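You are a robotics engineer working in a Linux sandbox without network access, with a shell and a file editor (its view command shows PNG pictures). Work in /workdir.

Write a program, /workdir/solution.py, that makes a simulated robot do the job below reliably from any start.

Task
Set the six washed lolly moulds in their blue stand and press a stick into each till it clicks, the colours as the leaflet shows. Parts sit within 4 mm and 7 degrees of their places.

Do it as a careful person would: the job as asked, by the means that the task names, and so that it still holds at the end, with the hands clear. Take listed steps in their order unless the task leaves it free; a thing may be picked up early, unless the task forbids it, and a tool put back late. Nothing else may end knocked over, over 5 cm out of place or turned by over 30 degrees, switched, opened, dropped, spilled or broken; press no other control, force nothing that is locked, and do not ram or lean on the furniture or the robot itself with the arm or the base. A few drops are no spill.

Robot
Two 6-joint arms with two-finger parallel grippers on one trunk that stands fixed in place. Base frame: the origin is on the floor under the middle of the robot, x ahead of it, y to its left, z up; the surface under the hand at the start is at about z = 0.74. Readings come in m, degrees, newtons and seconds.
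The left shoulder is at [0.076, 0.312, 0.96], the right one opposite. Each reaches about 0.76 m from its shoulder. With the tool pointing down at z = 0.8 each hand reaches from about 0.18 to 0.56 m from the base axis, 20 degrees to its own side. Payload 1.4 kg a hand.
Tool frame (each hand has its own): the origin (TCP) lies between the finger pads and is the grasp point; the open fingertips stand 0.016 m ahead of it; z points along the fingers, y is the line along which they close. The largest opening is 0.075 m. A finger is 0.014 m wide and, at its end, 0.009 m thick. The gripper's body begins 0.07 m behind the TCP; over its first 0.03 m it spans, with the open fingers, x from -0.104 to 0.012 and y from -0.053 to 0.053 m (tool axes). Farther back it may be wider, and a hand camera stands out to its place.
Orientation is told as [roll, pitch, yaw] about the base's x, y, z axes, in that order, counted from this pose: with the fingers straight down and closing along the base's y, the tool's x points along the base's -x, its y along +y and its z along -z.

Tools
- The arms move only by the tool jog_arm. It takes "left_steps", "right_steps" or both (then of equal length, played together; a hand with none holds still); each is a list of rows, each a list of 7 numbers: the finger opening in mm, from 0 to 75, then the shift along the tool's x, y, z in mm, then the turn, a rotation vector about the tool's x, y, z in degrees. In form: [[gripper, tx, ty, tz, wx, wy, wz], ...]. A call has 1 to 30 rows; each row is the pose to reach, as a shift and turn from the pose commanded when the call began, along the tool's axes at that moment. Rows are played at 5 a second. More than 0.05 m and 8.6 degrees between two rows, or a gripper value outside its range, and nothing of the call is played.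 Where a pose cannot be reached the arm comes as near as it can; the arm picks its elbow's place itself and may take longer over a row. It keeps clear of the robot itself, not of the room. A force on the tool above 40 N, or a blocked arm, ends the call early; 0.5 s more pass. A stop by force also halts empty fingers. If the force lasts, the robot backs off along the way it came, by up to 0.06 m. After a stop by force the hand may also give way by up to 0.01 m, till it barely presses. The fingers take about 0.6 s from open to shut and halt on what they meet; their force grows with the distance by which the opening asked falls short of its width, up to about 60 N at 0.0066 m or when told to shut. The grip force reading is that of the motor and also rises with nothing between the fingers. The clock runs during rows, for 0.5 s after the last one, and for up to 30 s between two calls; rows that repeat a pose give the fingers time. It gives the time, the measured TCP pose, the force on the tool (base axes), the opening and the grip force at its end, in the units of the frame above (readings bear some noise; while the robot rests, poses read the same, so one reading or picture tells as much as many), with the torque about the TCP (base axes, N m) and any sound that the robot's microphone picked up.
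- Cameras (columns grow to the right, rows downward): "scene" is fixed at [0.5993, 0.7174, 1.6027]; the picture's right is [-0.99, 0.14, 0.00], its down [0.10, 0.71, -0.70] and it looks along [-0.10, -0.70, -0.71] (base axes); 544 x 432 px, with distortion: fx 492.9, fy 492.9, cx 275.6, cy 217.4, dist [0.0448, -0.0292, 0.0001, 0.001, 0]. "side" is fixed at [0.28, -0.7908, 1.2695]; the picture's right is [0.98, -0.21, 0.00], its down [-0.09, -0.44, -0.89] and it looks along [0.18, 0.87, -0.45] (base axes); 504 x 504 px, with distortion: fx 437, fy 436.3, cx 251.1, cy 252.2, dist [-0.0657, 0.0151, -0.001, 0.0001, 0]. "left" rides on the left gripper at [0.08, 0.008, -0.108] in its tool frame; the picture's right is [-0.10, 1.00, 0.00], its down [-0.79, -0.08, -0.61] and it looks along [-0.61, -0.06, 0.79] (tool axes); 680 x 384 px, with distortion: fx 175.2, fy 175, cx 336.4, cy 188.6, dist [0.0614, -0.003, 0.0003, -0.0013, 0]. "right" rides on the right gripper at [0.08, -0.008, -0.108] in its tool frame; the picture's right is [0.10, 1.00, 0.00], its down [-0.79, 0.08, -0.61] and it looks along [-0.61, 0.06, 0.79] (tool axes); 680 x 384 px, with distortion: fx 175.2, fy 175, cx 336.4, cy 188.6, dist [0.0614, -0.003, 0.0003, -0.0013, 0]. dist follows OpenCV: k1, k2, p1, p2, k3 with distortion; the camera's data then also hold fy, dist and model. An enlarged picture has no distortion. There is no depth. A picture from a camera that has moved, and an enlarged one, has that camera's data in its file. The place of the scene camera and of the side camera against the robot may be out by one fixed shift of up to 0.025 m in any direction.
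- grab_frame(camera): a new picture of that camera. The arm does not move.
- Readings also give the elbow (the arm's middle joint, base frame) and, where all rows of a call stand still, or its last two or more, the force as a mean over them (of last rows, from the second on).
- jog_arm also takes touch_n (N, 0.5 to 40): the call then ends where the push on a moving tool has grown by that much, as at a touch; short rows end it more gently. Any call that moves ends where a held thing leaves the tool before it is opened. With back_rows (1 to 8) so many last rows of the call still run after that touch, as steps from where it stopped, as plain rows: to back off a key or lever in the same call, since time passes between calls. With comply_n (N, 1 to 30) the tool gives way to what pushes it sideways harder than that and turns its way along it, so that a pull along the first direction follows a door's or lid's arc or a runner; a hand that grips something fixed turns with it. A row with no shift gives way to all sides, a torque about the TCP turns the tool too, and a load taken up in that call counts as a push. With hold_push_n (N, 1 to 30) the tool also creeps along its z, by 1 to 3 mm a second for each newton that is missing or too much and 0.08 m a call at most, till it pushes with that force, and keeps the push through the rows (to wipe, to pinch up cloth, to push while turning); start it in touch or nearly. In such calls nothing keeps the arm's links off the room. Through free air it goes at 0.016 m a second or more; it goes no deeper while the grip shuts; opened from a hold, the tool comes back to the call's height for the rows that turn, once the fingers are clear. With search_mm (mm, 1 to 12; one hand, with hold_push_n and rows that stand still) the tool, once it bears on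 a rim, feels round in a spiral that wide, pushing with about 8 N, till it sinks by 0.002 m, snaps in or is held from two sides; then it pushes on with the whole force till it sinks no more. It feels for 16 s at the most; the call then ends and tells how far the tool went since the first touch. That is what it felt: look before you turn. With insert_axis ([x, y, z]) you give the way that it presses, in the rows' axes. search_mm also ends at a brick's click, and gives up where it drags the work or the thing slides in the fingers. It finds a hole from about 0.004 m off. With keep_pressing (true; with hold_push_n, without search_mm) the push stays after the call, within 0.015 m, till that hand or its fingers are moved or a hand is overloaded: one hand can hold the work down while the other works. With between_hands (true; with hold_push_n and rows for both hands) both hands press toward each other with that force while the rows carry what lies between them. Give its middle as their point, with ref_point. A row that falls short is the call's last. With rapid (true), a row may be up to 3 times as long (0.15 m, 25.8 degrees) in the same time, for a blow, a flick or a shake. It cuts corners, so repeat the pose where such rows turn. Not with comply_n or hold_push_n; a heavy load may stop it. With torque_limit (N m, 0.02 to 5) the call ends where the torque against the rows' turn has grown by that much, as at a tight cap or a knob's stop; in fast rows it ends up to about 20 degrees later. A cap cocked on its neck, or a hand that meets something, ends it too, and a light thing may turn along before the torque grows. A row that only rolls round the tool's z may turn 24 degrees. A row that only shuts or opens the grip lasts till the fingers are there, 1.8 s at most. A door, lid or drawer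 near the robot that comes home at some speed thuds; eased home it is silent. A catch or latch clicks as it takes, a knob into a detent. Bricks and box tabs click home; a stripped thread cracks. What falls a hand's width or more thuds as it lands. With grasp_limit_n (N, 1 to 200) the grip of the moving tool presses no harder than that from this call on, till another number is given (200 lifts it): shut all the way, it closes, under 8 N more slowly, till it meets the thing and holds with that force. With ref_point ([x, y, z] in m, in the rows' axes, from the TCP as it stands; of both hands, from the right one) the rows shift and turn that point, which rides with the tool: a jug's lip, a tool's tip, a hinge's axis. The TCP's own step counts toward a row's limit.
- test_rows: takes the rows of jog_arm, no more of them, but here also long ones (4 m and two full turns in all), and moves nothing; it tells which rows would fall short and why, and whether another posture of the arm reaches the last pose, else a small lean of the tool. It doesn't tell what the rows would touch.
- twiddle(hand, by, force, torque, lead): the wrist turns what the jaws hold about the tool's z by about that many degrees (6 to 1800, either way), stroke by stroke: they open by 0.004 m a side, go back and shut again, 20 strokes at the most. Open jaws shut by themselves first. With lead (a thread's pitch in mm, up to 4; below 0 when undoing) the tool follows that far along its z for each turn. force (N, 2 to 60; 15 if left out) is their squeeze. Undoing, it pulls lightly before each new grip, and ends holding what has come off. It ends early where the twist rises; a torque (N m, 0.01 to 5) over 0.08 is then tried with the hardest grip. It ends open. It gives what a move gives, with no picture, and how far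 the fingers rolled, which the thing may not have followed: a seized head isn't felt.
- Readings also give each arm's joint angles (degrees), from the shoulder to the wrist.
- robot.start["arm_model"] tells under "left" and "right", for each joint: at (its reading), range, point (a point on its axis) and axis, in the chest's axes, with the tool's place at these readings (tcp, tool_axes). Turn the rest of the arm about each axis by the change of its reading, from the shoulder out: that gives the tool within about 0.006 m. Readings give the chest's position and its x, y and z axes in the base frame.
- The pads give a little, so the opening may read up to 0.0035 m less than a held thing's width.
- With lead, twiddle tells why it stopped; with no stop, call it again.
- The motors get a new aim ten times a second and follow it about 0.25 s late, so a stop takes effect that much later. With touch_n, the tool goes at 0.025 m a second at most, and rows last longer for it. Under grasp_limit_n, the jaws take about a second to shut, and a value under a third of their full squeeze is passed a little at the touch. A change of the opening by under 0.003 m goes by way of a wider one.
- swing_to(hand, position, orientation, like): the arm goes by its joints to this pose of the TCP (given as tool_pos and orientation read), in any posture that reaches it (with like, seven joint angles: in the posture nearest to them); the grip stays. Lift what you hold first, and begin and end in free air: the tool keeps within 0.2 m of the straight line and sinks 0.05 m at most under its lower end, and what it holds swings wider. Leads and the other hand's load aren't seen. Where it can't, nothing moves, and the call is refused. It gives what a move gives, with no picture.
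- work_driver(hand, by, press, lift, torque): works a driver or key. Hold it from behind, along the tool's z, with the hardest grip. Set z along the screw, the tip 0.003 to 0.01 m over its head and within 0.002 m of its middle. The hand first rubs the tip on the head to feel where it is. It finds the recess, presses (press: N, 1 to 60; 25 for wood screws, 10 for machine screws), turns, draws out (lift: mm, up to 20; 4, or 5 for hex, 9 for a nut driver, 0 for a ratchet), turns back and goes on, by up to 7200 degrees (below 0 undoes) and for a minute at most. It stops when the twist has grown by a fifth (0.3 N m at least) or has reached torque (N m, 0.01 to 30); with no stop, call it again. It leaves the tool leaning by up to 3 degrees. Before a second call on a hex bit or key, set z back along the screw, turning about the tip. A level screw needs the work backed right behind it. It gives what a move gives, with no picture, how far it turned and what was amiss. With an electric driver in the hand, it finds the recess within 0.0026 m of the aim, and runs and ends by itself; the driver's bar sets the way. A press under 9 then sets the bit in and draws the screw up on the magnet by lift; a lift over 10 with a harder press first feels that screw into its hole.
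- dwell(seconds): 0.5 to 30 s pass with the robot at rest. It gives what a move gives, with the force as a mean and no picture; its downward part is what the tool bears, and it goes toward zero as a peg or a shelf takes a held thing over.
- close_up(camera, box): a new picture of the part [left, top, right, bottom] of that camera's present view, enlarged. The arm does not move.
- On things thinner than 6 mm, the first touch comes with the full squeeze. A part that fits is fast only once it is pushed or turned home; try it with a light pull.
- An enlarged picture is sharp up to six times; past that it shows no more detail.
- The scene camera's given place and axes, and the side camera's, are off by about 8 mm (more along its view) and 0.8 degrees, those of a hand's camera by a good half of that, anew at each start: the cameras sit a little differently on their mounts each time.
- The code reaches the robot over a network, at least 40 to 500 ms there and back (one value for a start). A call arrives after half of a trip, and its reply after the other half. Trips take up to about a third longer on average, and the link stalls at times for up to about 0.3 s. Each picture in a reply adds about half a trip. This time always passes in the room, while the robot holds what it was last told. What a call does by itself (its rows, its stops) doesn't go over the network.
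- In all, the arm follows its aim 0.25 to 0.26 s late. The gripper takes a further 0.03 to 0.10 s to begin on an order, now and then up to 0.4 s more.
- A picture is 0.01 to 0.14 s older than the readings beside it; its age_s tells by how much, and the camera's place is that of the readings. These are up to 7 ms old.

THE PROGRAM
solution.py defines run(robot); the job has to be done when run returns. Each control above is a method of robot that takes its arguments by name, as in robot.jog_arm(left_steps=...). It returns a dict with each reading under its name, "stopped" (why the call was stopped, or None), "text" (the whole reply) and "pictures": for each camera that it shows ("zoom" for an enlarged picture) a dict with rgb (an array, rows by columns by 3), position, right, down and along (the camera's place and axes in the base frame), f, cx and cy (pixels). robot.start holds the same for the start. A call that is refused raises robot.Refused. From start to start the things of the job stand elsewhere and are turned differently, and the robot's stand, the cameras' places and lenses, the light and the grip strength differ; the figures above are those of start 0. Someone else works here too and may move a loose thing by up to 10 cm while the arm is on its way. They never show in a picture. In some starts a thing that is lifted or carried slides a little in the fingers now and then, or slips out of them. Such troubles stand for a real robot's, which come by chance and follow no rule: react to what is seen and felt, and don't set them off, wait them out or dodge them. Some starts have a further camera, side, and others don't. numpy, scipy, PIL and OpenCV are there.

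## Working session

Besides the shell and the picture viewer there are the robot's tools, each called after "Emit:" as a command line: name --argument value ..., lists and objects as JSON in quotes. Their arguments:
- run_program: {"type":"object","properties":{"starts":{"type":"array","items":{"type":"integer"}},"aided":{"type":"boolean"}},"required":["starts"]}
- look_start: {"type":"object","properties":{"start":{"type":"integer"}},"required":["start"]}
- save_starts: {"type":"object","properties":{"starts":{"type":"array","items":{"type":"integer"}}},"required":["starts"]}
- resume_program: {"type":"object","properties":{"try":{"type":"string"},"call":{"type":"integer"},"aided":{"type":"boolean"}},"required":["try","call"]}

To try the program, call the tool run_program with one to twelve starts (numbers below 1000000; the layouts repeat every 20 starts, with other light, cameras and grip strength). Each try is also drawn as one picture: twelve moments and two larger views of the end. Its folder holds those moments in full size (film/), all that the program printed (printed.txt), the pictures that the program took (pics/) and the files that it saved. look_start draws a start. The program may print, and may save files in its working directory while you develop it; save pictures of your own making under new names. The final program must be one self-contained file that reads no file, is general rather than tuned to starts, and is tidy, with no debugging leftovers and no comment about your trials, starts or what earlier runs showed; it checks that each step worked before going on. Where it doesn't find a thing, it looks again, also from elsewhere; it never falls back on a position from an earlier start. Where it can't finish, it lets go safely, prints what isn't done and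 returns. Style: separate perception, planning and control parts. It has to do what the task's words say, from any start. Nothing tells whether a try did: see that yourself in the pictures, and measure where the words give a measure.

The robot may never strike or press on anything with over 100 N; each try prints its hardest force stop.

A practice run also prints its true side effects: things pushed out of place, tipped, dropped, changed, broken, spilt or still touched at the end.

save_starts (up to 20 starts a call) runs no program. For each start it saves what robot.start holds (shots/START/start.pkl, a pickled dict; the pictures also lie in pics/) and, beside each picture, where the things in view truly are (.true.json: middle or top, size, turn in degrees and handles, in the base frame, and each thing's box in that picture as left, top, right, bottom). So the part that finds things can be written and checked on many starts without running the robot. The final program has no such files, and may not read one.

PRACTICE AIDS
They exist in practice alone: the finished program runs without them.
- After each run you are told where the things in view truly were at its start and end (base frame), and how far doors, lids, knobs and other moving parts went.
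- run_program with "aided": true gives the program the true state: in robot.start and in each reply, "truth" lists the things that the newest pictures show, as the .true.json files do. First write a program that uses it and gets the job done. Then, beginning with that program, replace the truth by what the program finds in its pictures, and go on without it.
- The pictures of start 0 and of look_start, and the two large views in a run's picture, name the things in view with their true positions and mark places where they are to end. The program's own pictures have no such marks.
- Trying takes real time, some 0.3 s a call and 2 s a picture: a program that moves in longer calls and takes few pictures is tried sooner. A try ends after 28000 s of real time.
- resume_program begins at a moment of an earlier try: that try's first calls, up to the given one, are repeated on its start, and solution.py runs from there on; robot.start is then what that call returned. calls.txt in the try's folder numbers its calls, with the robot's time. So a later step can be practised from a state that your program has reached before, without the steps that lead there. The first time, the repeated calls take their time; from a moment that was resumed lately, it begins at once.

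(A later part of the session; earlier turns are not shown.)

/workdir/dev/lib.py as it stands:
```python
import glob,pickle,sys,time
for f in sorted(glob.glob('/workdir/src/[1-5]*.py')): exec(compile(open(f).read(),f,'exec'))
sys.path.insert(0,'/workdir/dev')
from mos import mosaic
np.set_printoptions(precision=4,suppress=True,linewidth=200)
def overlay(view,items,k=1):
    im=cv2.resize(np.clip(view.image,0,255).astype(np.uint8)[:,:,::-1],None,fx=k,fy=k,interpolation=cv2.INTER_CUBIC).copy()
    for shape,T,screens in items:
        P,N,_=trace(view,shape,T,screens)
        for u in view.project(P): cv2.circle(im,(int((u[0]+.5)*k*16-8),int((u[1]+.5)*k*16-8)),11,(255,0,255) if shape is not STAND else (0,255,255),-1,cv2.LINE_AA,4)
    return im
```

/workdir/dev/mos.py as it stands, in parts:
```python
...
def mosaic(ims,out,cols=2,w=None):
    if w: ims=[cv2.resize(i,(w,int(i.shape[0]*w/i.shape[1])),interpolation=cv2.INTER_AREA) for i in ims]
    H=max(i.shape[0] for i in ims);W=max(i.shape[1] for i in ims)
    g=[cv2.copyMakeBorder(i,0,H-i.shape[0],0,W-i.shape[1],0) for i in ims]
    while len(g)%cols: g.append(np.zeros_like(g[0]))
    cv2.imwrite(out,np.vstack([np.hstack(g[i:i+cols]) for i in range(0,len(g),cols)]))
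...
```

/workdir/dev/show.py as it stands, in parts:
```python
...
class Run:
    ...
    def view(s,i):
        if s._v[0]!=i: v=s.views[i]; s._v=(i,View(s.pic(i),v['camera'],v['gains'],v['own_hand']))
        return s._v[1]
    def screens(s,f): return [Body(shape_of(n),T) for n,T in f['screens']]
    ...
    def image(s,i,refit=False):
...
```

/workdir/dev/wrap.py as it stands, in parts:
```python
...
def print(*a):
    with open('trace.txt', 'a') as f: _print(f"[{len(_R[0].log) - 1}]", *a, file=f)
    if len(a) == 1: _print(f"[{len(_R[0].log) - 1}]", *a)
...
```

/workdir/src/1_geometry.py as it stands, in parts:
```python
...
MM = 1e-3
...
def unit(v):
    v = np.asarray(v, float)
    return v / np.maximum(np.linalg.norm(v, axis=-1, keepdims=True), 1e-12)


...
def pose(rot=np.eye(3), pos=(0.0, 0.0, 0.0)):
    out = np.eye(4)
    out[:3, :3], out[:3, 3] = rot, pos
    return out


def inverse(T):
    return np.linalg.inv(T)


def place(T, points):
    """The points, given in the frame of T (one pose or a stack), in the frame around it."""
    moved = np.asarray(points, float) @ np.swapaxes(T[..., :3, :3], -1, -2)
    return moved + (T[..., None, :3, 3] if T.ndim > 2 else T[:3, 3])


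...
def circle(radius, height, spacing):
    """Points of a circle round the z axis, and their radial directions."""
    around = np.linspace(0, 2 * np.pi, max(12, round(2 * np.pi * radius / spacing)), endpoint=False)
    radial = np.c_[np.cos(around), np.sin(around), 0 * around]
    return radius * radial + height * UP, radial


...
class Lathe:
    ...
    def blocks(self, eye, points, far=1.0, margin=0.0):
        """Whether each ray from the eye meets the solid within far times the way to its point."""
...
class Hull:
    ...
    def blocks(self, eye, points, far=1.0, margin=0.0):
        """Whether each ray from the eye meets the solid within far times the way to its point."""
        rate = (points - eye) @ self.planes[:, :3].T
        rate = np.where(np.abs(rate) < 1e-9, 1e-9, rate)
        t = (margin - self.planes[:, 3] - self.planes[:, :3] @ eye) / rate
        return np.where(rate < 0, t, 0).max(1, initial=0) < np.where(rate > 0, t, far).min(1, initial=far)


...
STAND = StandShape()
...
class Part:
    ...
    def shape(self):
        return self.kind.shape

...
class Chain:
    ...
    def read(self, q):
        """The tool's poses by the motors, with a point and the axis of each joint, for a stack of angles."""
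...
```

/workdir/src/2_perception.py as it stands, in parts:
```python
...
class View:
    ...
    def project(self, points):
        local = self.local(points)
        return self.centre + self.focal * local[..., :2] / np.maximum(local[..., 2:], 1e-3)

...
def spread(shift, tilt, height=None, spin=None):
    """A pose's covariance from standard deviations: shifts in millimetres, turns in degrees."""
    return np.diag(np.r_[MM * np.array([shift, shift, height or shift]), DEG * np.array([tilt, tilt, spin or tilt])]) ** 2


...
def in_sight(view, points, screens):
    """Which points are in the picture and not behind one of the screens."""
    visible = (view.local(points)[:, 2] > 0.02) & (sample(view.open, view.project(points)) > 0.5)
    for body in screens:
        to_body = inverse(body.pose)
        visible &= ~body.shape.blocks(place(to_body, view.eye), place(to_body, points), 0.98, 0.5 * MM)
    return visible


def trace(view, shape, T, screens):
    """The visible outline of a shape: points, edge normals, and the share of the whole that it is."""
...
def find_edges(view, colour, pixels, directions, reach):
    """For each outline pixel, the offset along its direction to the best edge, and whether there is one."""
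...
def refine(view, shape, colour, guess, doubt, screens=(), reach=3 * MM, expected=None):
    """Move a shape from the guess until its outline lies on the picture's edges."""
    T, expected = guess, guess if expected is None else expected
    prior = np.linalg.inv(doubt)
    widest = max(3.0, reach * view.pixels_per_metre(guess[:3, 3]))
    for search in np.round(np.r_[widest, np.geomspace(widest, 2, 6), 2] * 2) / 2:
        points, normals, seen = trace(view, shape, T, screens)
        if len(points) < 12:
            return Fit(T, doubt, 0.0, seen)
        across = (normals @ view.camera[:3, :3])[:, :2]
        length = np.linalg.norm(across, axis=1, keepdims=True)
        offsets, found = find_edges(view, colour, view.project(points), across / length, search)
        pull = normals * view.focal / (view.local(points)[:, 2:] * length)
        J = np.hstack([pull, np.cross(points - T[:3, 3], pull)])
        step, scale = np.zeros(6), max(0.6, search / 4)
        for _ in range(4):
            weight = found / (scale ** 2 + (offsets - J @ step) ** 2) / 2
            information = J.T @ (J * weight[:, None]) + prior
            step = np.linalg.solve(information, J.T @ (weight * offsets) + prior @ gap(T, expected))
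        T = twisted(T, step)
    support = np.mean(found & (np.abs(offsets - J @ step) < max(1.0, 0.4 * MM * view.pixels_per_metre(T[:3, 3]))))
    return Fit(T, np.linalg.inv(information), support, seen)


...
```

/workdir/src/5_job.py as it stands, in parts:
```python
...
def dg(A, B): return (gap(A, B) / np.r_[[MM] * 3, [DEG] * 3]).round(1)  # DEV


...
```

Emit:
run_program --starts '[0,1,2,3,5,6]' --aided true

```text
start 0: the program ran to its end; ended at 939 s after 549 calls; force stops 2, the hardest at 45 N; side effects: lolly stick2 on the floor; picture: runs/007_start0/film.png
truly, at the start (base frame, m): lolly mould middle [0.583, 0.325, 0.771], turned -90.0 degrees; lolly mould middle [0.583, 0.25, 0.771], turned -90.0 degrees; lolly mould middle [0.583, 0.175, 0.771], turned -90.0 degrees; lolly mould middle [0.413, 0.325, 0.771], turned -90.0 degrees; lolly mould middle [0.413, 0.25, 0.771], turned -90.0 degrees; lolly mould middle [0.413, 0.175, 0.771], turned -90.0 degrees; lolly stick middle [0.405, -0.31, 0.802], turned -90.0 degrees; lolly stick middle [0.405, -0.21, 0.802], turned -90.0 degrees; lolly stick middle [0.485, -0.31, 0.802], turned -90.0 degrees; lolly stick middle [0.565, -0.21, 0.802], turned -90.0 degrees; lolly stick middle [0.565, -0.31, 0.802], turned -90.0 degrees; lolly stick middle [0.485, -0.21, 0.802], turned -90.0 degrees; mould stand middle [0.485, -0.01, 0.783], turned -90.0 degrees; wooden draining board middle [0.505, -0.01, 0.771], turned -90.0 degrees
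truly, at the end (base frame, m): lolly mould middle [0.45, 0.059, 0.803], turned 146.0 degrees; lolly mould middle [0.452, -0.075, 0.803], turned 133.0 degrees; lolly mould middle [0.521, -0.01, 0.803], turned 136.0 degrees; lolly mould middle [0.451, -0.009, 0.803], turned -23.0 degrees; lolly mould middle [0.521, 0.056, 0.803], turned 135.0 degrees; lolly mould middle [0.521, -0.077, 0.803], turned 133.0 degrees; lolly stick middle [0.42, -0.252, 0.775], turned -54.0 degrees; lolly stick middle [0.371, -0.203, 0.801], turned -92.0 degrees; lolly stick middle [0.428, 0.07, 0.018], turned -95.0 degrees; lolly stick middle [0.565, -0.21, 0.802], turned -90.0 degrees; lolly stick middle [0.451, -0.009, 0.838], turned -51.0 degrees; lolly stick middle [0.485, -0.21, 0.802], turned -90.0 degrees
 front right mould: the stand is not where it was expected
[217] front right mould: the right arm was stopped: stopped in row 2 (right hand): the force on the tool passed its limit at 45 N (the readings are from after the stop); the commanded pose is now the measured one
[220] front right mould: the stand is not where it was expected
[225] front right mould: a pose is out of the right arm's reach
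[235] front right mould: the white mould does not stay put in the fingers
[245] front right mould: the white mould does not stay put in the fingers
[255] front right mould: the white mould does not stay put in the fingers
[396] back right stick: the stand is not where it was expected
[399] back right stick: the stand is not where it was expected
[402] back right stick: the stand is not where it was expected
[405] back right stick: the stand is not where it was expected
[408] back right stick: the stand is not where it was expected
[411] back right stick: the stand is not where it was expected
[414] back right stick: the stand is not where it was expected
[417] back right stick: the stand is not where it was expected
[429] back middle stick: the stand is not where it was expected
[432] back middle stick: the stand is not where it was expected
[435] back middle stick: the stand is not where it was expected
[438] back middle stick: the stand is not where it was expected
[441] back middle stick: the stand is not where it was expected
[444] back middle stick: the stand is not where it was expected
[447] back middle stick: the stand is not where it was expected
[450] back middle stick: the stand is not where it was expected
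[465] back left stick: the stand is not where it was expected
[468] back left stick: the stand is not where it was expected
[471] back left stick: the stand is not where it was expected
[474] back left stick: the stand is not where it was expected
[477] back left stick: the stand is not where it was expected
[480] back left stick: the stand is not where it was expected
[483] back left stick: the stand is not where it was expected
[486] back left stick: the stand is not where it was expected
[504] front middle stick: the stand is not where it was expected
[514] front middle stick: the pink stick is not seated
[548] front middle stick: no loose pink stick was found
[548] Stopped: no loose pink stick was found
[549] Not done: front right mould, back right stick, back middle stick, back left stick, front right stick, front middle stick, front left stick

start 1: the program ran to its end; ended at 78 s after 49 calls; force stops 0; side effects: none; picture: runs/007_start1/film.png
truly, at the start (base frame, m): lolly mould middle [0.583, 0.325, 0.771], turned -90.0 degrees; lolly mould middle [0.583, 0.25, 0.771], turned -90.0 degrees; lolly mould middle [0.583, 0.175, 0.771], turned -90.0 degrees; lolly mould middle [0.413, 0.325, 0.771], turned -90.0 degrees; lolly mould middle [0.413, 0.25, 0.771], turned -90.0 degrees; lolly mould middle [0.413, 0.175, 0.771], turned -90.0 degrees; lolly stick middle [0.405, -0.31, 0.802], turned -90.0 degrees; lolly stick middle [0.405, -0.21, 0.802], turned -90.0 degrees; lolly stick middle [0.485, -0.31, 0.802], turned -90.0 degrees; lolly stick middle [0.565, -0.21, 0.802], turned -90.0 degrees; lolly stick middle [0.565, -0.31, 0.802], turned -90.0 degrees; lolly stick middle [0.485, -0.21, 0.802], turned -90.0 degrees
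truly, at the end (base frame, m): lolly mould middle [0.583, 0.325, 0.771], turned -90.0 degrees; lolly mould middle [0.583, 0.25, 0.771], turned -90.0 degrees; lolly mould middle [0.583, 0.175, 0.771], turned -90.0 degrees; lolly mould middle [0.413, 0.325, 0.771], turned -90.0 degrees; lolly mould middle [0.413, 0.25, 0.771], turned -90.0 degrees; lolly mould middle [0.413, 0.175, 0.771], turned -90.0 degrees; lolly stick middle [0.405, -0.31, 0.802], turned -90.0 degrees; lolly stick middle [0.405, -0.21, 0.802], turned -90.0 degrees; lolly stick middle [0.485, -0.31, 0.802], turned -90.0 degrees; lolly stick middle [0.565, -0.21, 0.802], turned -90.0 degrees; lolly stick middle [0.565, -0.31, 0.802], turned -90.0 degrees; lolly stick middle [0.485, -0.21, 0.802], turned -90.0 degrees; wooden draining board middle [0.505, -0.01, 0.771], turned -90.0 degrees; mould stand middle [0.485, -0.01, 0.783], turned -90.0 degrees; ice lolly leaflet middle [0.828, -0.136, 0.873], turned -89.0 degrees
solution.py:636: RuntimeWarning: invalid value encountered in divide
  offsets, found = find_edges(view, colour, view.project(points), across / length, search)
solution.py:637: RuntimeWarning: invalid value encountered in divide
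  pull = normals * view.focal / (view.local(points)[:, 2:] * length)
[49] Traceback (most recent call last):
  File "solution.py", line 1646, in run
    try: _run(r)
         ~~~~^^^
  File "solution.py", line 1594, in run
    job.do()
    ~~~~~~^^
  File "solution.py", line 1570, in do
    self.search(("white",) + STICK_COLOURS)
    ~~~~~~~~~~~^^^^^^^^^^^^^^^^^^^^^^^^^^^^
  File "solution.py", line 1356, in search
    found = find_parts(view, kind, colour, [scene.floor], self.screens(arm), in_area, count)
  File "solution.py", line 1631, in find_parts
    parts = _find(view, kind, colour, floors, screens, *a); sc = [(_name(b.shape), b.pose.copy()) for b in screens]
  File "solution.py", line 796, in find_parts
    fit = refine(view, shape, colour, fit.pose, doubt, screens, expected=part.pose)
  File "solution.py", line 631, in refine
    points, normals, seen = trace(view, shape, T, screens)
                            ~~~~~^^^^^^^^^^^^^^^^^^^^^^^^^
  File "solution.py", line 600, in trace
    points, normals = shape.outline(place(inverse(T), view.eye), spacing)
                      ~~~~~~~~~~~~~^^^^^^^^^^^^^^^^^^^^^^^^^^^^^^^^^^^^^^
  File "solution.py", line 183, in outline
    line = segment(r0 * radial + s0 * UP, r1 * radial + s1 * UP, spacing)
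  File "solution.py", line 111, in segment
    count = max(1, round(np.linalg.norm(b - a) / spacing))
                   ~~~~~^^^^^^^^^^^^^^^^^^^^^^^^^^^^^^^^^
ValueError: cannot convert float NaN to integer

start 2: the program ran to its end; ended at 75 s after 49 calls; force stops 0; side effects: none; picture: runs/007_start2/film.png
truly, at the start (base frame, m): lolly mould middle [0.583, 0.325, 0.771], turned -90.0 degrees; lolly mould middle [0.583, 0.25, 0.771], turned -90.0 degrees; lolly mould middle [0.583, 0.175, 0.771], turned -90.0 degrees; lolly mould middle [0.413, 0.325, 0.771], turned -90.0 degrees; lolly mould middle [0.413, 0.25, 0.771], turned -90.0 degrees; lolly mould middle [0.413, 0.175, 0.771], turned -90.0 degrees; lolly stick middle [0.405, -0.31, 0.802], turned -90.0 degrees; lolly stick middle [0.405, -0.21, 0.802], turned -90.0 degrees; lolly stick middle [0.485, -0.31, 0.802], turned -90.0 degrees; lolly stick middle [0.565, -0.21, 0.802], turned -90.0 degrees; lolly stick middle [0.565, -0.31, 0.802], turned -90.0 degrees; lolly stick middle [0.485, -0.21, 0.802], turned -90.0 degrees
truly, at the end (base frame, m): lolly mould middle [0.583, 0.325, 0.771], turned -90.0 degrees; lolly mould middle [0.583, 0.25, 0.771], turned -90.0 degrees; lolly mould middle [0.583, 0.175, 0.771], turned -90.0 degrees; lolly mould middle [0.413, 0.325, 0.771], turned -90.0 degrees; lolly mould middle [0.413, 0.25, 0.771], turned -90.0 degrees; lolly mould middle [0.413, 0.175, 0.771], turned -90.0 degrees; lolly stick middle [0.405, -0.31, 0.802], turned -90.0 degrees; lolly stick middle [0.405, -0.21, 0.802], turned -90.0 degrees; lolly stick middle [0.485, -0.31, 0.802], turned -90.0 degrees; lolly stick middle [0.565, -0.21, 0.802], turned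 -90.0 degrees; lolly stick middle [0.565, -0.31, 0.802], turned -90.0 degrees; lolly stick middle [0.485, -0.21, 0.802], turned -90.0 degrees; wooden draining board middle [0.505, -0.01, 0.771], turned -90.0 degrees; mould stand middle [0.485, -0.01, 0.783], turned -90.0 degrees
solution.py:636: RuntimeWarning: invalid value encountered in divide
  offsets, found = find_edges(view, colour, view.project(points), across / length, search)
solution.py:637: RuntimeWarning: invalid value encountered in divide
  pull = normals * view.focal / (view.local(points)[:, 2:] * length)
[49] Traceback (most recent call last):
  File "solution.py", line 1646, in run
    try: _run(r)
         ~~~~^^^
  File "solution.py", line 1594, in run
    job.do()
    ~~~~~~^^
  File "solution.py", line 1570, in do
    self.search(("white",) + STICK_COLOURS)
    ~~~~~~~~~~~^^^^^^^^^^^^^^^^^^^^^^^^^^^^
  File "solution.py", line 1356, in search
    found = find_parts(view, kind, colour, [scene.floor], self.screens(arm), in_area, count)
  File "solution.py", line 1631, in find_parts
    parts = _find(view, kind, colour, floors, screens, *a); sc = [(_name(b.shape), b.pose.copy()) for b in screens]
  File "solution.py", line 796, in find_parts
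    fit = refine(view, shape, colour, fit.pose, doubt, screens, expected=part.pose)
  File "solution.py", line 631, in refine
    points, normals, seen = trace(view, shape, T, screens)
                            ~~~~~^^^^^^^^^^^^^^^^^^^^^^^^^
  File "solution.py", line 600, in trace
    points, normals = shape.outline(place(inverse(T), view.eye), spacing)
                      ~~~~~~~~~~~~~^^^^^^^^^^^^^^^^^^^^^^^^^^^^^^^^^^^^^^
  File "solution.py", line 183, in outline
    line = segment(r0 * radial + s0 * UP, r1 * radial + s1 * UP, spacing)
  File "solution.py", line 111, in segment
    count = max(1, round(np.linalg.norm(b - a) / spacing))
                   ~~~~~^^^^^^^^^^^^^^^^^^^^^^^^^^^^^^^^^
ValueError: cannot convert float NaN to integer

start 3: the program ran to its end; ended at 22 s after 16 calls; force stops 0; side effects: none; picture: runs/007_start3/film.png
truly, at the start (base frame, m): lolly mould middle [0.583, 0.325, 0.771], turned -90.0 degrees; lolly mould middle [0.583, 0.25, 0.771], turned -90.0 degrees; lolly mould middle [0.583, 0.175, 0.771], turned -90.0 degrees; lolly mould middle [0.413, 0.325, 0.771], turned -90.0 degrees; lolly mould middle [0.413, 0.25, 0.771], turned -90.0 degrees; lolly mould middle [0.413, 0.175, 0.771], turned -90.0 degrees; lolly stick middle [0.405, -0.31, 0.802], turned -90.0 degrees; lolly stick middle [0.405, -0.21, 0.802], turned -90.0 degrees; lolly stick middle [0.485, -0.31, 0.802], turned -90.0 degrees; lolly stick middle [0.565, -0.21, 0.802], turned -90.0 degrees; lolly stick middle [0.565, -0.31, 0.802], turned -90.0 degrees; lolly stick middle [0.485, -0.21, 0.802], turned -90.0 degrees; mould stand middle [0.485, -0.01, 0.783], turned -90.0 degrees; wooden draining board middle [0.505, -0.01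, 0.771], turned -90.0 degrees
truly, at the end (base frame, m): lolly mould middle [0.583, 0.325, 0.771], turned -90.0 degrees; lolly mould middle [0.583, 0.25, 0.771], turned -90.0 degrees; lolly mould middle [0.583, 0.175, 0.771], turned -90.0 degrees; lolly mould middle [0.413, 0.325, 0.771], turned -90.0 degrees; lolly mould middle [0.413, 0.25, 0.771], turned -90.0 degrees; lolly mould middle [0.413, 0.175, 0.771], turned -90.0 degrees; lolly stick middle [0.405, -0.31, 0.802], turned -90.0 degrees; lolly stick middle [0.405, -0.21, 0.802], turned -90.0 degrees; lolly stick middle [0.485, -0.31, 0.802], turned -90.0 degrees; lolly stick middle [0.565, -0.21, 0.802], turned -90.0 degrees; lolly stick middle [0.565, -0.31, 0.802], turned -90.0 degrees; lolly stick middle [0.485, -0.21, 0.802], turned -90.0 degrees; mould stand middle [0.485, -0.01, 0.783], turned -90.0 degrees; wooden draining board middle [0.505, -0.01, 0.771], turned -90.0 degrees
[16] Stopped: the left arm has no clear way
[16] Could not clear the hands: the left arm has no clear way
[16] Not done: back right mould, back middle mould, back left mould, front right mould, front middle mould, front left mould, back right stick, back middle stick, back left stick, front right stick, front middle stick, front left stick

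start 5: the program ran to its end; ended at 25 s after 15 calls; force stops 0; side effects: none; picture: runs/007_start5/film.png
truly, at the start (base frame, m): lolly mould middle [0.583, 0.325, 0.771], turned -90.0 degrees; lolly mould middle [0.583, 0.25, 0.771], turned -90.0 degrees; lolly mould middle [0.583, 0.175, 0.771], turned -90.0 degrees; lolly mould middle [0.413, 0.325, 0.771], turned -90.0 degrees; lolly mould middle [0.413, 0.25, 0.771], turned -90.0 degrees; lolly mould middle [0.413, 0.175, 0.771], turned -90.0 degrees; lolly stick middle [0.405, -0.31, 0.802], turned -90.0 degrees; lolly stick middle [0.405, -0.21, 0.802], turned -90.0 degrees; lolly stick middle [0.485, -0.31, 0.802], turned -90.0 degrees; lolly stick middle [0.565, -0.21, 0.802], turned -90.0 degrees; lolly stick middle [0.565, -0.31, 0.802], turned -90.0 degrees; lolly stick middle [0.485, -0.21, 0.802], turned -90.0 degrees
truly, at the end (base frame, m): lolly mould middle [0.583, 0.325, 0.771], turned -90.0 degrees; lolly mould middle [0.583, 0.25, 0.771], turned -90.0 degrees; lolly mould middle [0.583, 0.175, 0.771], turned -90.0 degrees; lolly mould middle [0.413, 0.325, 0.771], turned -90.0 degrees; lolly mould middle [0.413, 0.25, 0.771], turned -90.0 degrees; lolly mould middle [0.413, 0.175, 0.771], turned -90.0 degrees; lolly stick middle [0.405, -0.31, 0.802], turned -90.0 degrees; lolly stick middle [0.405, -0.21, 0.802], turned -90.0 degrees; lolly stick middle [0.485, -0.31, 0.802], turned -90.0 degrees; lolly stick middle [0.565, -0.21, 0.802], turned -90.0 degrees; lolly stick middle [0.565, -0.31, 0.802], turned -90.0 degrees; lolly stick middle [0.485, -0.21, 0.802], turned -90.0 degrees; mould stand middle [0.485, -0.01, 0.783], turned -90.0 degrees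; wooden draining board middle [0.505, -0.01, 0.771], turned -90.0 degrees
[15] Stopped: the left arm has no clear way
[15] Could not clear the hands: the left arm has no clear way
[15] Not done: back right mould, back middle mould, back left mould, front right mould, front middle mould, front left mould, back right stick, back middle stick, back left stick, front right stick, front middle stick, front left stick

start 6: the program ran to its end; ended at 53 s after 35 calls; force stops 0; side effects: none; picture: runs/007_start6/film.png
truly, at the start (base frame, m): lolly mould middle [0.583, 0.325, 0.771], turned -90.0 degrees; lolly mould middle [0.583, 0.25, 0.771], turned -90.0 degrees; lolly mould middle [0.583, 0.175, 0.771], turned -90.0 degrees; lolly mould middle [0.413, 0.325, 0.771], turned -90.0 degrees; lolly mould middle [0.413, 0.25, 0.771], turned -90.0 degrees; lolly mould middle [0.413, 0.175, 0.771], turned -90.0 degrees; lolly stick middle [0.405, -0.31, 0.802], turned -90.0 degrees; lolly stick middle [0.405, -0.21, 0.802], turned -90.0 degrees; lolly stick middle [0.485, -0.31, 0.802], turned -90.0 degrees; lolly stick middle [0.565, -0.21, 0.802], turned -90.0 degrees; lolly stick middle [0.565, -0.31, 0.802], turned -90.0 degrees; lolly stick middle [0.485, -0.21, 0.802], turned -90.0 degrees
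truly, at the end (base frame, m): lolly mould middle [0.583, 0.325, 0.771], turned -90.0 degrees; lolly mould middle [0.583, 0.25, 0.771], turned -90.0 degrees; lolly mould middle [0.583, 0.175, 0.771], turned -90.0 degrees; lolly mould middle [0.413, 0.325, 0.771], turned -90.0 degrees; lolly mould middle [0.413, 0.25, 0.771], turned -90.0 degrees; lolly mould middle [0.413, 0.175, 0.771], turned -90.0 degrees; lolly stick middle [0.405, -0.31, 0.802], turned -90.0 degrees; lolly stick middle [0.405, -0.21, 0.802], turned -90.0 degrees; lolly stick middle [0.485, -0.31, 0.802], turned -90.0 degrees; lolly stick middle [0.565, -0.21, 0.802], turned -90.0 degrees; lolly stick middle [0.565, -0.31, 0.802], turned -90.0 degrees; lolly stick middle [0.485, -0.21, 0.802], turned -90.0 degrees; wooden draining board middle [0.505, -0.01, 0.771], turned -90.0 degrees; mould stand middle [0.485, -0.01, 0.783], turned -90.0 degrees; ice lolly leaflet middle [0.802, -0.058, 0.873], turned -89.0 degrees
[35] Stopped: the right arm has no clear way
[35] Could not clear the hands: the right arm has no clear way
[35] Not done: back right mould, back middle mould, back left mould, front right mould, front middle mould, front left mould, back right stick, back middle stick, back left stick, front right stick, front middle stick, front left stick
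```

```bash
cd /workdir && cat runs/007_start3/trace.txt runs/007_start6/trace.txt | cut -c1-150; sed -n '1,200p' runs/007_start0/trace.txt | grep -v 'found\|calib' | cut -c1-170 | awk -F'[][]' '$2>130 && $2<230'
```

```text
[10] calib left 0.86 0.95 [ 1.9 -1.  -1.1  0.5 -0.  -0. ]
[12] calib left 0.89 0.9 [ 1.3  0.1 -1.7 -0.  -0.1 -0.3]
[14] calib left 0.86 0.98 [ 0.2 -0.1  0.9 -0.7 -0.3 -0. ]
[16] calib left 0.82 0.95 [-0.2 -0.8 -0.7 -0.  -0.2 -0.2]
[16] Stopped: the left arm has no clear way
[16] Could not clear the hands: the left arm has no clear way
[16] Not done: back right mould, back middle mould, back left mould, front right mould, front middle mould, front left mould, back right stick, back m
[9] calib left 0.83 0.95 [ 3.4 -0.2 -0.1  0.6 -0.1 -0.2]
[11] calib left 0.87 0.91 [ 2.2 -0.3 -1.4  0.2 -0.1 -0.1]
[13] calib left 0.78 0.98 [-0.1 -0.5  0.1 -0.4 -0.2  0.2]
[15] calib left 0.8 0.95 [ 1.3  0.1 -1.6  0.2 -0.2  0. ]
[25] calib right 0.86 0.96 [-3.8  3.9 -0.3  2.   1.8  0.7]
[27] calib right 0.76 0.99 [ 0.9 -0.9 -1.6  0.1 -0.1 -0.3]
[29] calib right 0.89 0.93 [ 2.9  0.1 -0.4  0.1 -0.5  0.1]
[31] calib right 0.78 0.98 [-0.2  0.6 -0.5 -0.  -0.2  0. ]
[35] Stopped: the right arm has no clear way
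[35] Could not clear the hands: the right arm has no clear way
[35] Not done: back right mould, back middle mould, back left mould, front right mould, front middle mould, front left mould, back right stick, back m
[131] meet [ 0.146 -0.894 -0.423  0.409  0.018  0.909] [-0.075  0.937 -0.342  0.414 -0.021  0.938]
[134] sight white mould 0.92 0.89 [ 0.9 -1.   3.2  0.5  0.6  0.5]
[139] grip 0.0336 0.0351 [ 2.4 -0.2 -0.6] [ 0.7  0.  -0.2  0.  -0.2 -0.2]
[144] stand 0.71 0.69 [-1.2  2.8 -2.9 -0.1 -0.2  0.2]
[144] held white mould 0.97 0.72 [-1.4 -1.   0.7  0.1 -1.3 -0. ]
[146] stand 0.72 0.75 [-0.3 -2.   1.5 -0.2  0.  -0.2]
[146] held white mould 0.99 0.71 [-0.7  0.4  0.5 -0.  -0.  -0. ]
[150] down [-0.1 -1.2  1.   0.  -0.1 -0.1] [-0.5  0.4  6. ]
[153] stand 0.67 0.6 [ 2.3  5.6 -2.9  0.8  0.2  0.6]
[153] home white mould 0.96 1.0 [-3.5 -3.5  5.7 -0.1 -1.  -0. ]
[153] front right mould: the white mould is not seated
[187] pick white mould left [ 0.326  0.003 -0.945  0.389  0.326  0.771]
[190] sight white mould 1.0 1.0 [-0.2 -3.2  0.1 -0.  -0.8 -0.9]
[194] reply left stopped in row 1 (left hand): the force on the tool passed its limit at 40 N (the readings are from after the stop); the commanded pose is now the measur
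[194] grip 0.0281 0.0298 [-1.8  0.3  3.8] [ 1.9  0.3  1.5  0.1 -0.4  0. ]
[195] meet [ 0.156 -0.893 -0.423  0.409  0.025  0.905] [-0.088  0.936 -0.34   0.415 -0.015  0.934]
[198] sight white mould 0.9 0.88 [ 0.4 -1.9  1.4  2.5  2.1  1.8]
[202] grip 0.0338 0.0351 [0.7 0.2 1.4] [ 0.4 -0.1 -0.4 -0.3 -0.1 -0.1]
[207] stand 0.6 0.64 [-5.  -6.7 -0.3 -0.7  0.6 -0.5]
[207] held white mould 0.88 0.76 [-6.7 -2.3  0.3 -3.9 10.7  0.1]
[209] stand 0.34 0.57 [ 3.8 -2.3 -4.9 -0.1  0.9  0.2]
[209] front right mould: the stand is not where it was expected
[212] stand 0.57 0.64 [ -7.2  -5.2 -11.   -1.    1.4   0.1]
[212] held white mould 0.89 0.78 [-2.1 -0.2  0.5 -1.3  4.3  0. ]
[214] stand 0.67 0.54 [-1.8 -0.6 -2.2 -0.4  0.8  0.1]
[214] held white mould 0.82 0.78 [-2.  -0.2  1.4  0.  -0.4 -0. ]
[216] stand 0.67 0.53 [-1.4 -2.  -2.5 -0.2  0.5  0.1]
[216] held white mould 0.82 0.78 [-1.4  0.5  1.3 -0.1  0.6  0. ]
[217] reply right stopped in row 2 (right hand): the force on the tool passed its limit at 45 N (the readings are from after the stop); the commanded pose is now the meas
[217] front right mould: the right arm was stopped: stopped in row 2 (right hand): the force on the tool passed its limit at 45 N (the readings are from after the stop); 
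[220] stand 0.19 0.61 [ 4.4  4.4  9.7  0.2 -0.3 -0.4]
[220] front right mould: the stand is not where it was expected
[223] stand 0.61 0.64 [ 8.4  2.  13.4  0.7 -1.9 -0.8]
[223] held white mould 0.74 0.73 [ 4.3  3.   1.   2.9 -7.7 -0.1]
[225] stand 0.69 0.69 [ 1.1  0.9  1.1  0.4 -0.9  0.3]
[225] held white mould 0.7 0.6 [ 10.6   6.6   7.3  23.5 -34.    0.1]
[225] front right mould: a pose is out of the right arm's reach
[228] stand 0.61 0.65 [ 0.9  4.   1.6  0.3  0.3 -0.1]
[228] held white mould 0.8 0.5 [-6.2  9.2  5.2 19.  14.4 -3.3]
```

```bash
cd /workdir && dev/py dev/show.py runs/007_start0 153 207 209 214 396 190
```

```text
(no output)
```

View /workdir/view/a.png

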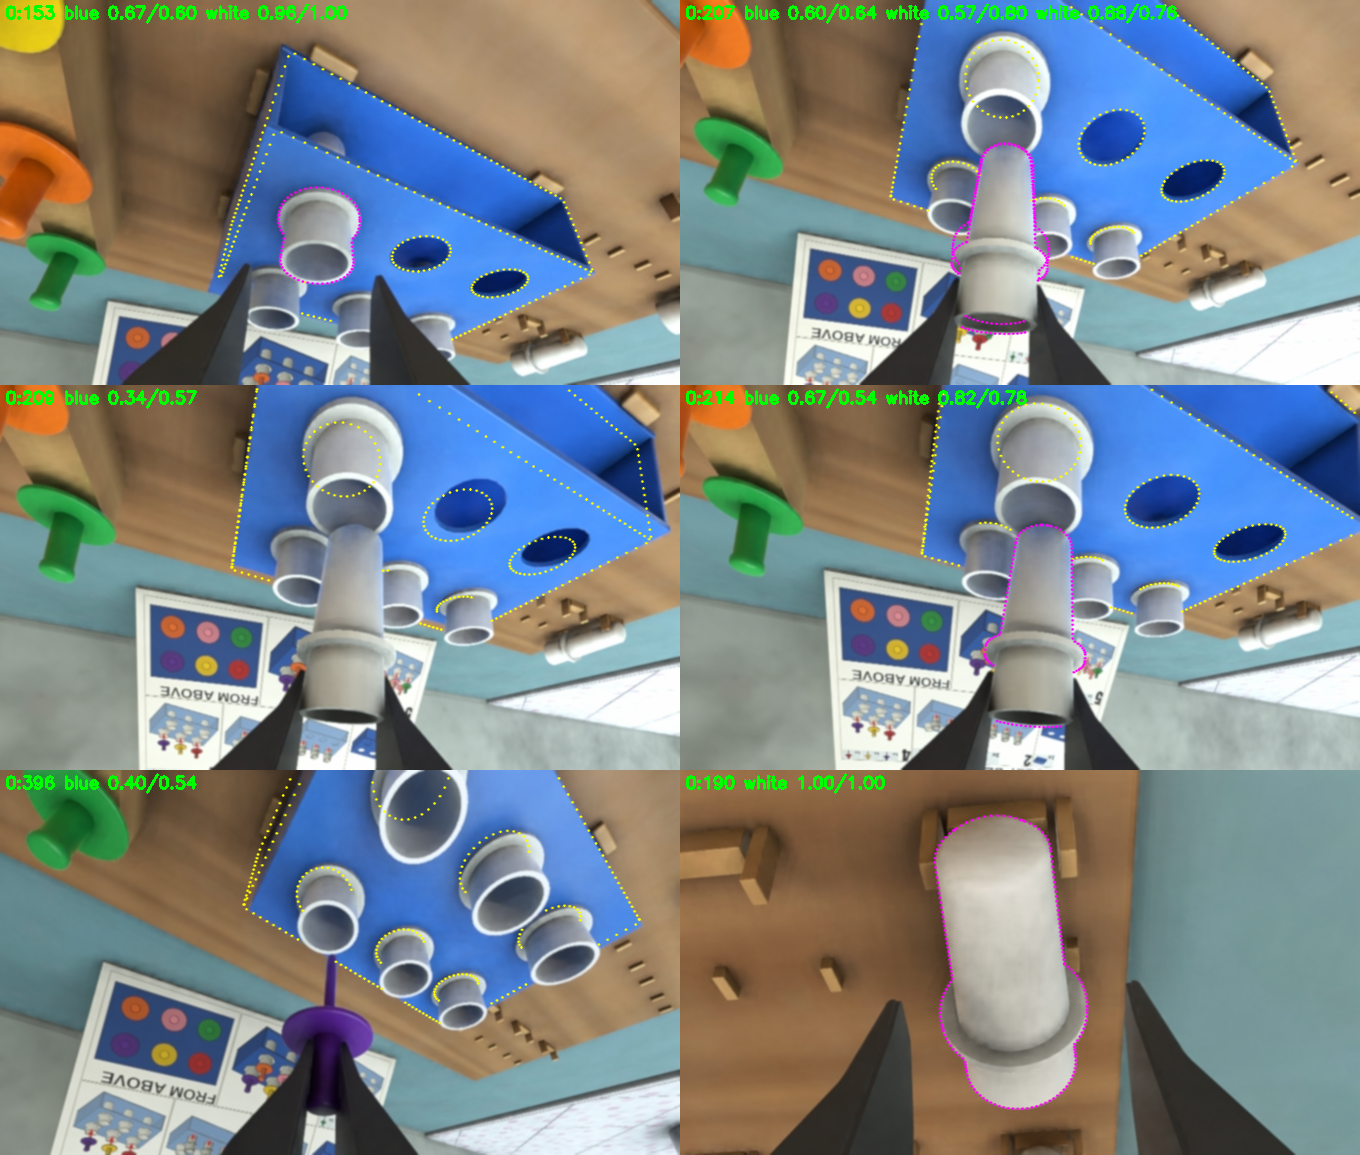

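```bash
cd /workdir && python3 - <<'E'
s=open('src/2_perception.py').read()
s=s.replace('''    for body in screens:
        to_body = inverse(body.pose)
        visible &= ~body.shape.blocks(place(to_body, view.eye), place(to_body, points), 0.98, 0.5 * MM)
    return visible''','''    nearer = points + 1.5 * MM * unit(view.eye - points)
    for body in screens:
        to_body = inverse(body.pose)
        visible &= ~body.shape.blocks(place(to_body, view.eye), place(to_body, nearer), margin=0.5 * MM)
    return visible''')
s=s.replace("length = np.linalg.norm(across, axis=1, keepdims=True)","length = np.maximum(np.linalg.norm(across, axis=1, keepdims=True), 0.1)")
open('src/2_perception.py','w').write(s)
E
cat > /tmp/a.py <<'E'
from show import *
R=Run('runs/007_start0'); S=[f for f in R.fits if f['shape']=='stand']; T0=S[0]['guess']; ims=[]
for f in S[8:]:
    if 225<f['i']<300 or (f['i']>400 and f['i'] not in (429,465,495,504)): continue
    v=R.view(f['i']); D=T0@inverse(f['guess']); sc=R.screens(f)
    for b in sc:
        l=place(inverse(f['guess']),b.pose[:3,3])
        if np.linalg.norm(l-STAND.HOLES,axis=1).min()<1e-4: b.pose=D@b.pose
    r=refine(v,STAND,'blue',T0,spread(1.5,.3),sc,2.5*MM); print(f['i'],round(r.support,2),round(r.seen,2),dg(T0,r.pose),'| was',round(f['support'],2),dg(T0,f['pose']))
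    if f['i'] in(144,153,396,429):
        P,N,_=trace(v,STAND,r.pose,sc); u=v.project(P); a=unit((N@v.camera[:3,:3])[:,:2]); o,ok=find_edges(v,'blue',u,a,3); im=v.image.astype(np.uint8)[:,:,::-1].copy()
        for p,oo,g in zip(u,o,ok): cv2.circle(im,tuple(p.round().astype(int)),1,(0,0,0) if not g else (0,255,0) if abs(oo)<1.1 else (0,0,255) if oo>0 else (0,255,255),-1)
        ims.append(im)
mosaic(ims,'view/a.png',2)
E
dev/py /tmp/a.py
```

```text
58 0.79 0.82 [-1.2 -0.5  2.2 -0.   0.4  0.1] | was 0.79 [-1.2 -0.6  2.2 -0.   0.4  0.1]
66 0.76 0.78 [ 0.1 -2.5  2.7  0.1  0.5  0. ] | was 0.78 [ 0.1 -2.5  2.8  0.1  0.6  0. ]
86 0.93 0.58 [-1.6 -0.1  2.3  0.   0.3  0.2] | was 0.93 [-1.6 -0.2  2.4  0.   0.4  0.2]
94 0.74 0.62 [ 0.2 -2.   3.   0.2  0.4 -0. ] | was 0.84 [ 0.2 -2.   3.1  0.2  0.5 -0. ]
116 0.85 0.3 [ 0.1 -2.2  3.2  0.5  0.5  0.1] | was 0.89 [ 0.3 -2.3  3.3  0.5  0.8  0.3]
125 0.69 0.32 [ 0.9 -1.6  2.3  0.4 -0.1  0.1] | was 0.78 [ 0.9 -1.6  2.3  0.4 -0.1  0.1]
144 0.72 0.67 [-0.3  1.  -0.5  0.2 -0.3  0.3] | was 0.71 [-0.2  1.2 -0.7  0.3 -0.3  0.3]
146 0.79 0.67 [-0.6 -0.6  0.8 -0.1 -0.3  0. ] | was 0.72 [-0.6 -0.9  0.8  0.1 -0.3  0.1]
153 0.71 0.6 [-0.9 -0.4  2.5  0.  -0.7  0.2] | was 0.67 [ 1.8  4.7 -2.1  0.9 -0.1  0.7]
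207 0.3 0.55 [-0.4 -2.  -1.6 -0.1  0.3  0.3] | was 0.6 [-3.2 -2.  -2.4  0.2  0.5  0.2]
209 0.24 0.57 [ 1.1 -4.3  1.   0.  -0.2  0.4] | was 0.34 [ 0.6 -4.4 -7.3  0.   1.4  0.4]
212 0.07 0.59 [-0.4  1.3 -0.7  0.  -0.1  0.1] | was 0.57 [-10.4  -7.2 -13.4  -0.8   1.9   0.3]
214 0.06 0.59 [-0.4  1.   0.4  0.1 -0.1 -0.1] | was 0.67 [-12.2  -7.8 -15.6  -1.3   2.7   0.4]
216 0.09 0.59 [-0.1  0.7  1.6 -0.   0.2  0.3] | was 0.67 [-13.6  -9.8 -18.1  -1.5   3.3   0.5]
220 0.1 0.59 [-1.7  0.   1.   0.2  0.1  0.1] | was 0.19 [-9.2 -5.4 -8.4 -1.3  3.   0.1]
223 0.13 0.6 [-2.   0.4  0.5 -0.1  0.2  0.2] | was 0.61 [-5.2 -7.8 -4.7 -0.8  1.4 -0.3]
225 0.12 0.62 [-1.1 -0.2  2.1  0.1  0.4  0.4] | was 0.69 [-4.1 -6.9 -3.5 -0.3  0.5 -0.1]
318 0.68 0.54 [ 0.7  1.   1.6  0.  -0.3  0.2] | was 0.58 [ 1.3  2.   0.1  0.3 -0.2  0.3]
320 0.66 0.59 [ 1.   0.8  2.6 -0.1 -0.4  0.2] | was 0.62 [ 1.   0.8  2.6 -0.1 -0.4  0.2]
327 0.63 0.57 [ 1.6  0.4  2.3  0.6 -0.5  0.5] | was 0.65 [ 1.5  0.4  2.5  0.7 -0.6  0.5]
381 0.76 0.24 [ 1.8  0.2  1.   0.  -0.  -0.1] | was 0.82 [ 1.9  0.3  0.9  0.7 -0.1  0.2]
388 0.72 0.28 [ 2.   2.9  1.7  0.1 -0.2  0.1] | was 0.63 [ 2.   2.6  1.6  0.3 -0.2  0.2]
396 0.58 0.37 [ 0.8 -0.8  1.9  0.2  0.1  0.1] | was 0.4 [ 0.9 -4.6  1.8  0.2  0.1  0.1]
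399 0.51 0.42 [ 1.  -1.3  2.1  0.3  0.1  0.1] | was 0.39 [ 1.1 -1.3  2.1  0.4  0.2  0.1]
429 0.47 0.32 [ 0.9 -0.5  2.7  0.   0.2 -0.1] | was 0.45 [ 1.  -0.8  2.7  0.1  0.3  0. ]
465 0.82 0.09 [ 1.7 -0.1  1.5  0.   0.1 -0.2] | was 0.92 [ 2.6  0.6  0.4  0.2  0.2 -0.2]
504 0.63 0.37 [ 1.9 -0.9  0.2  0.1 -0.2  0.2] | was 0.48 [ 2.2 -0.9 -0.9 -0.4 -0.2  0.2]
```

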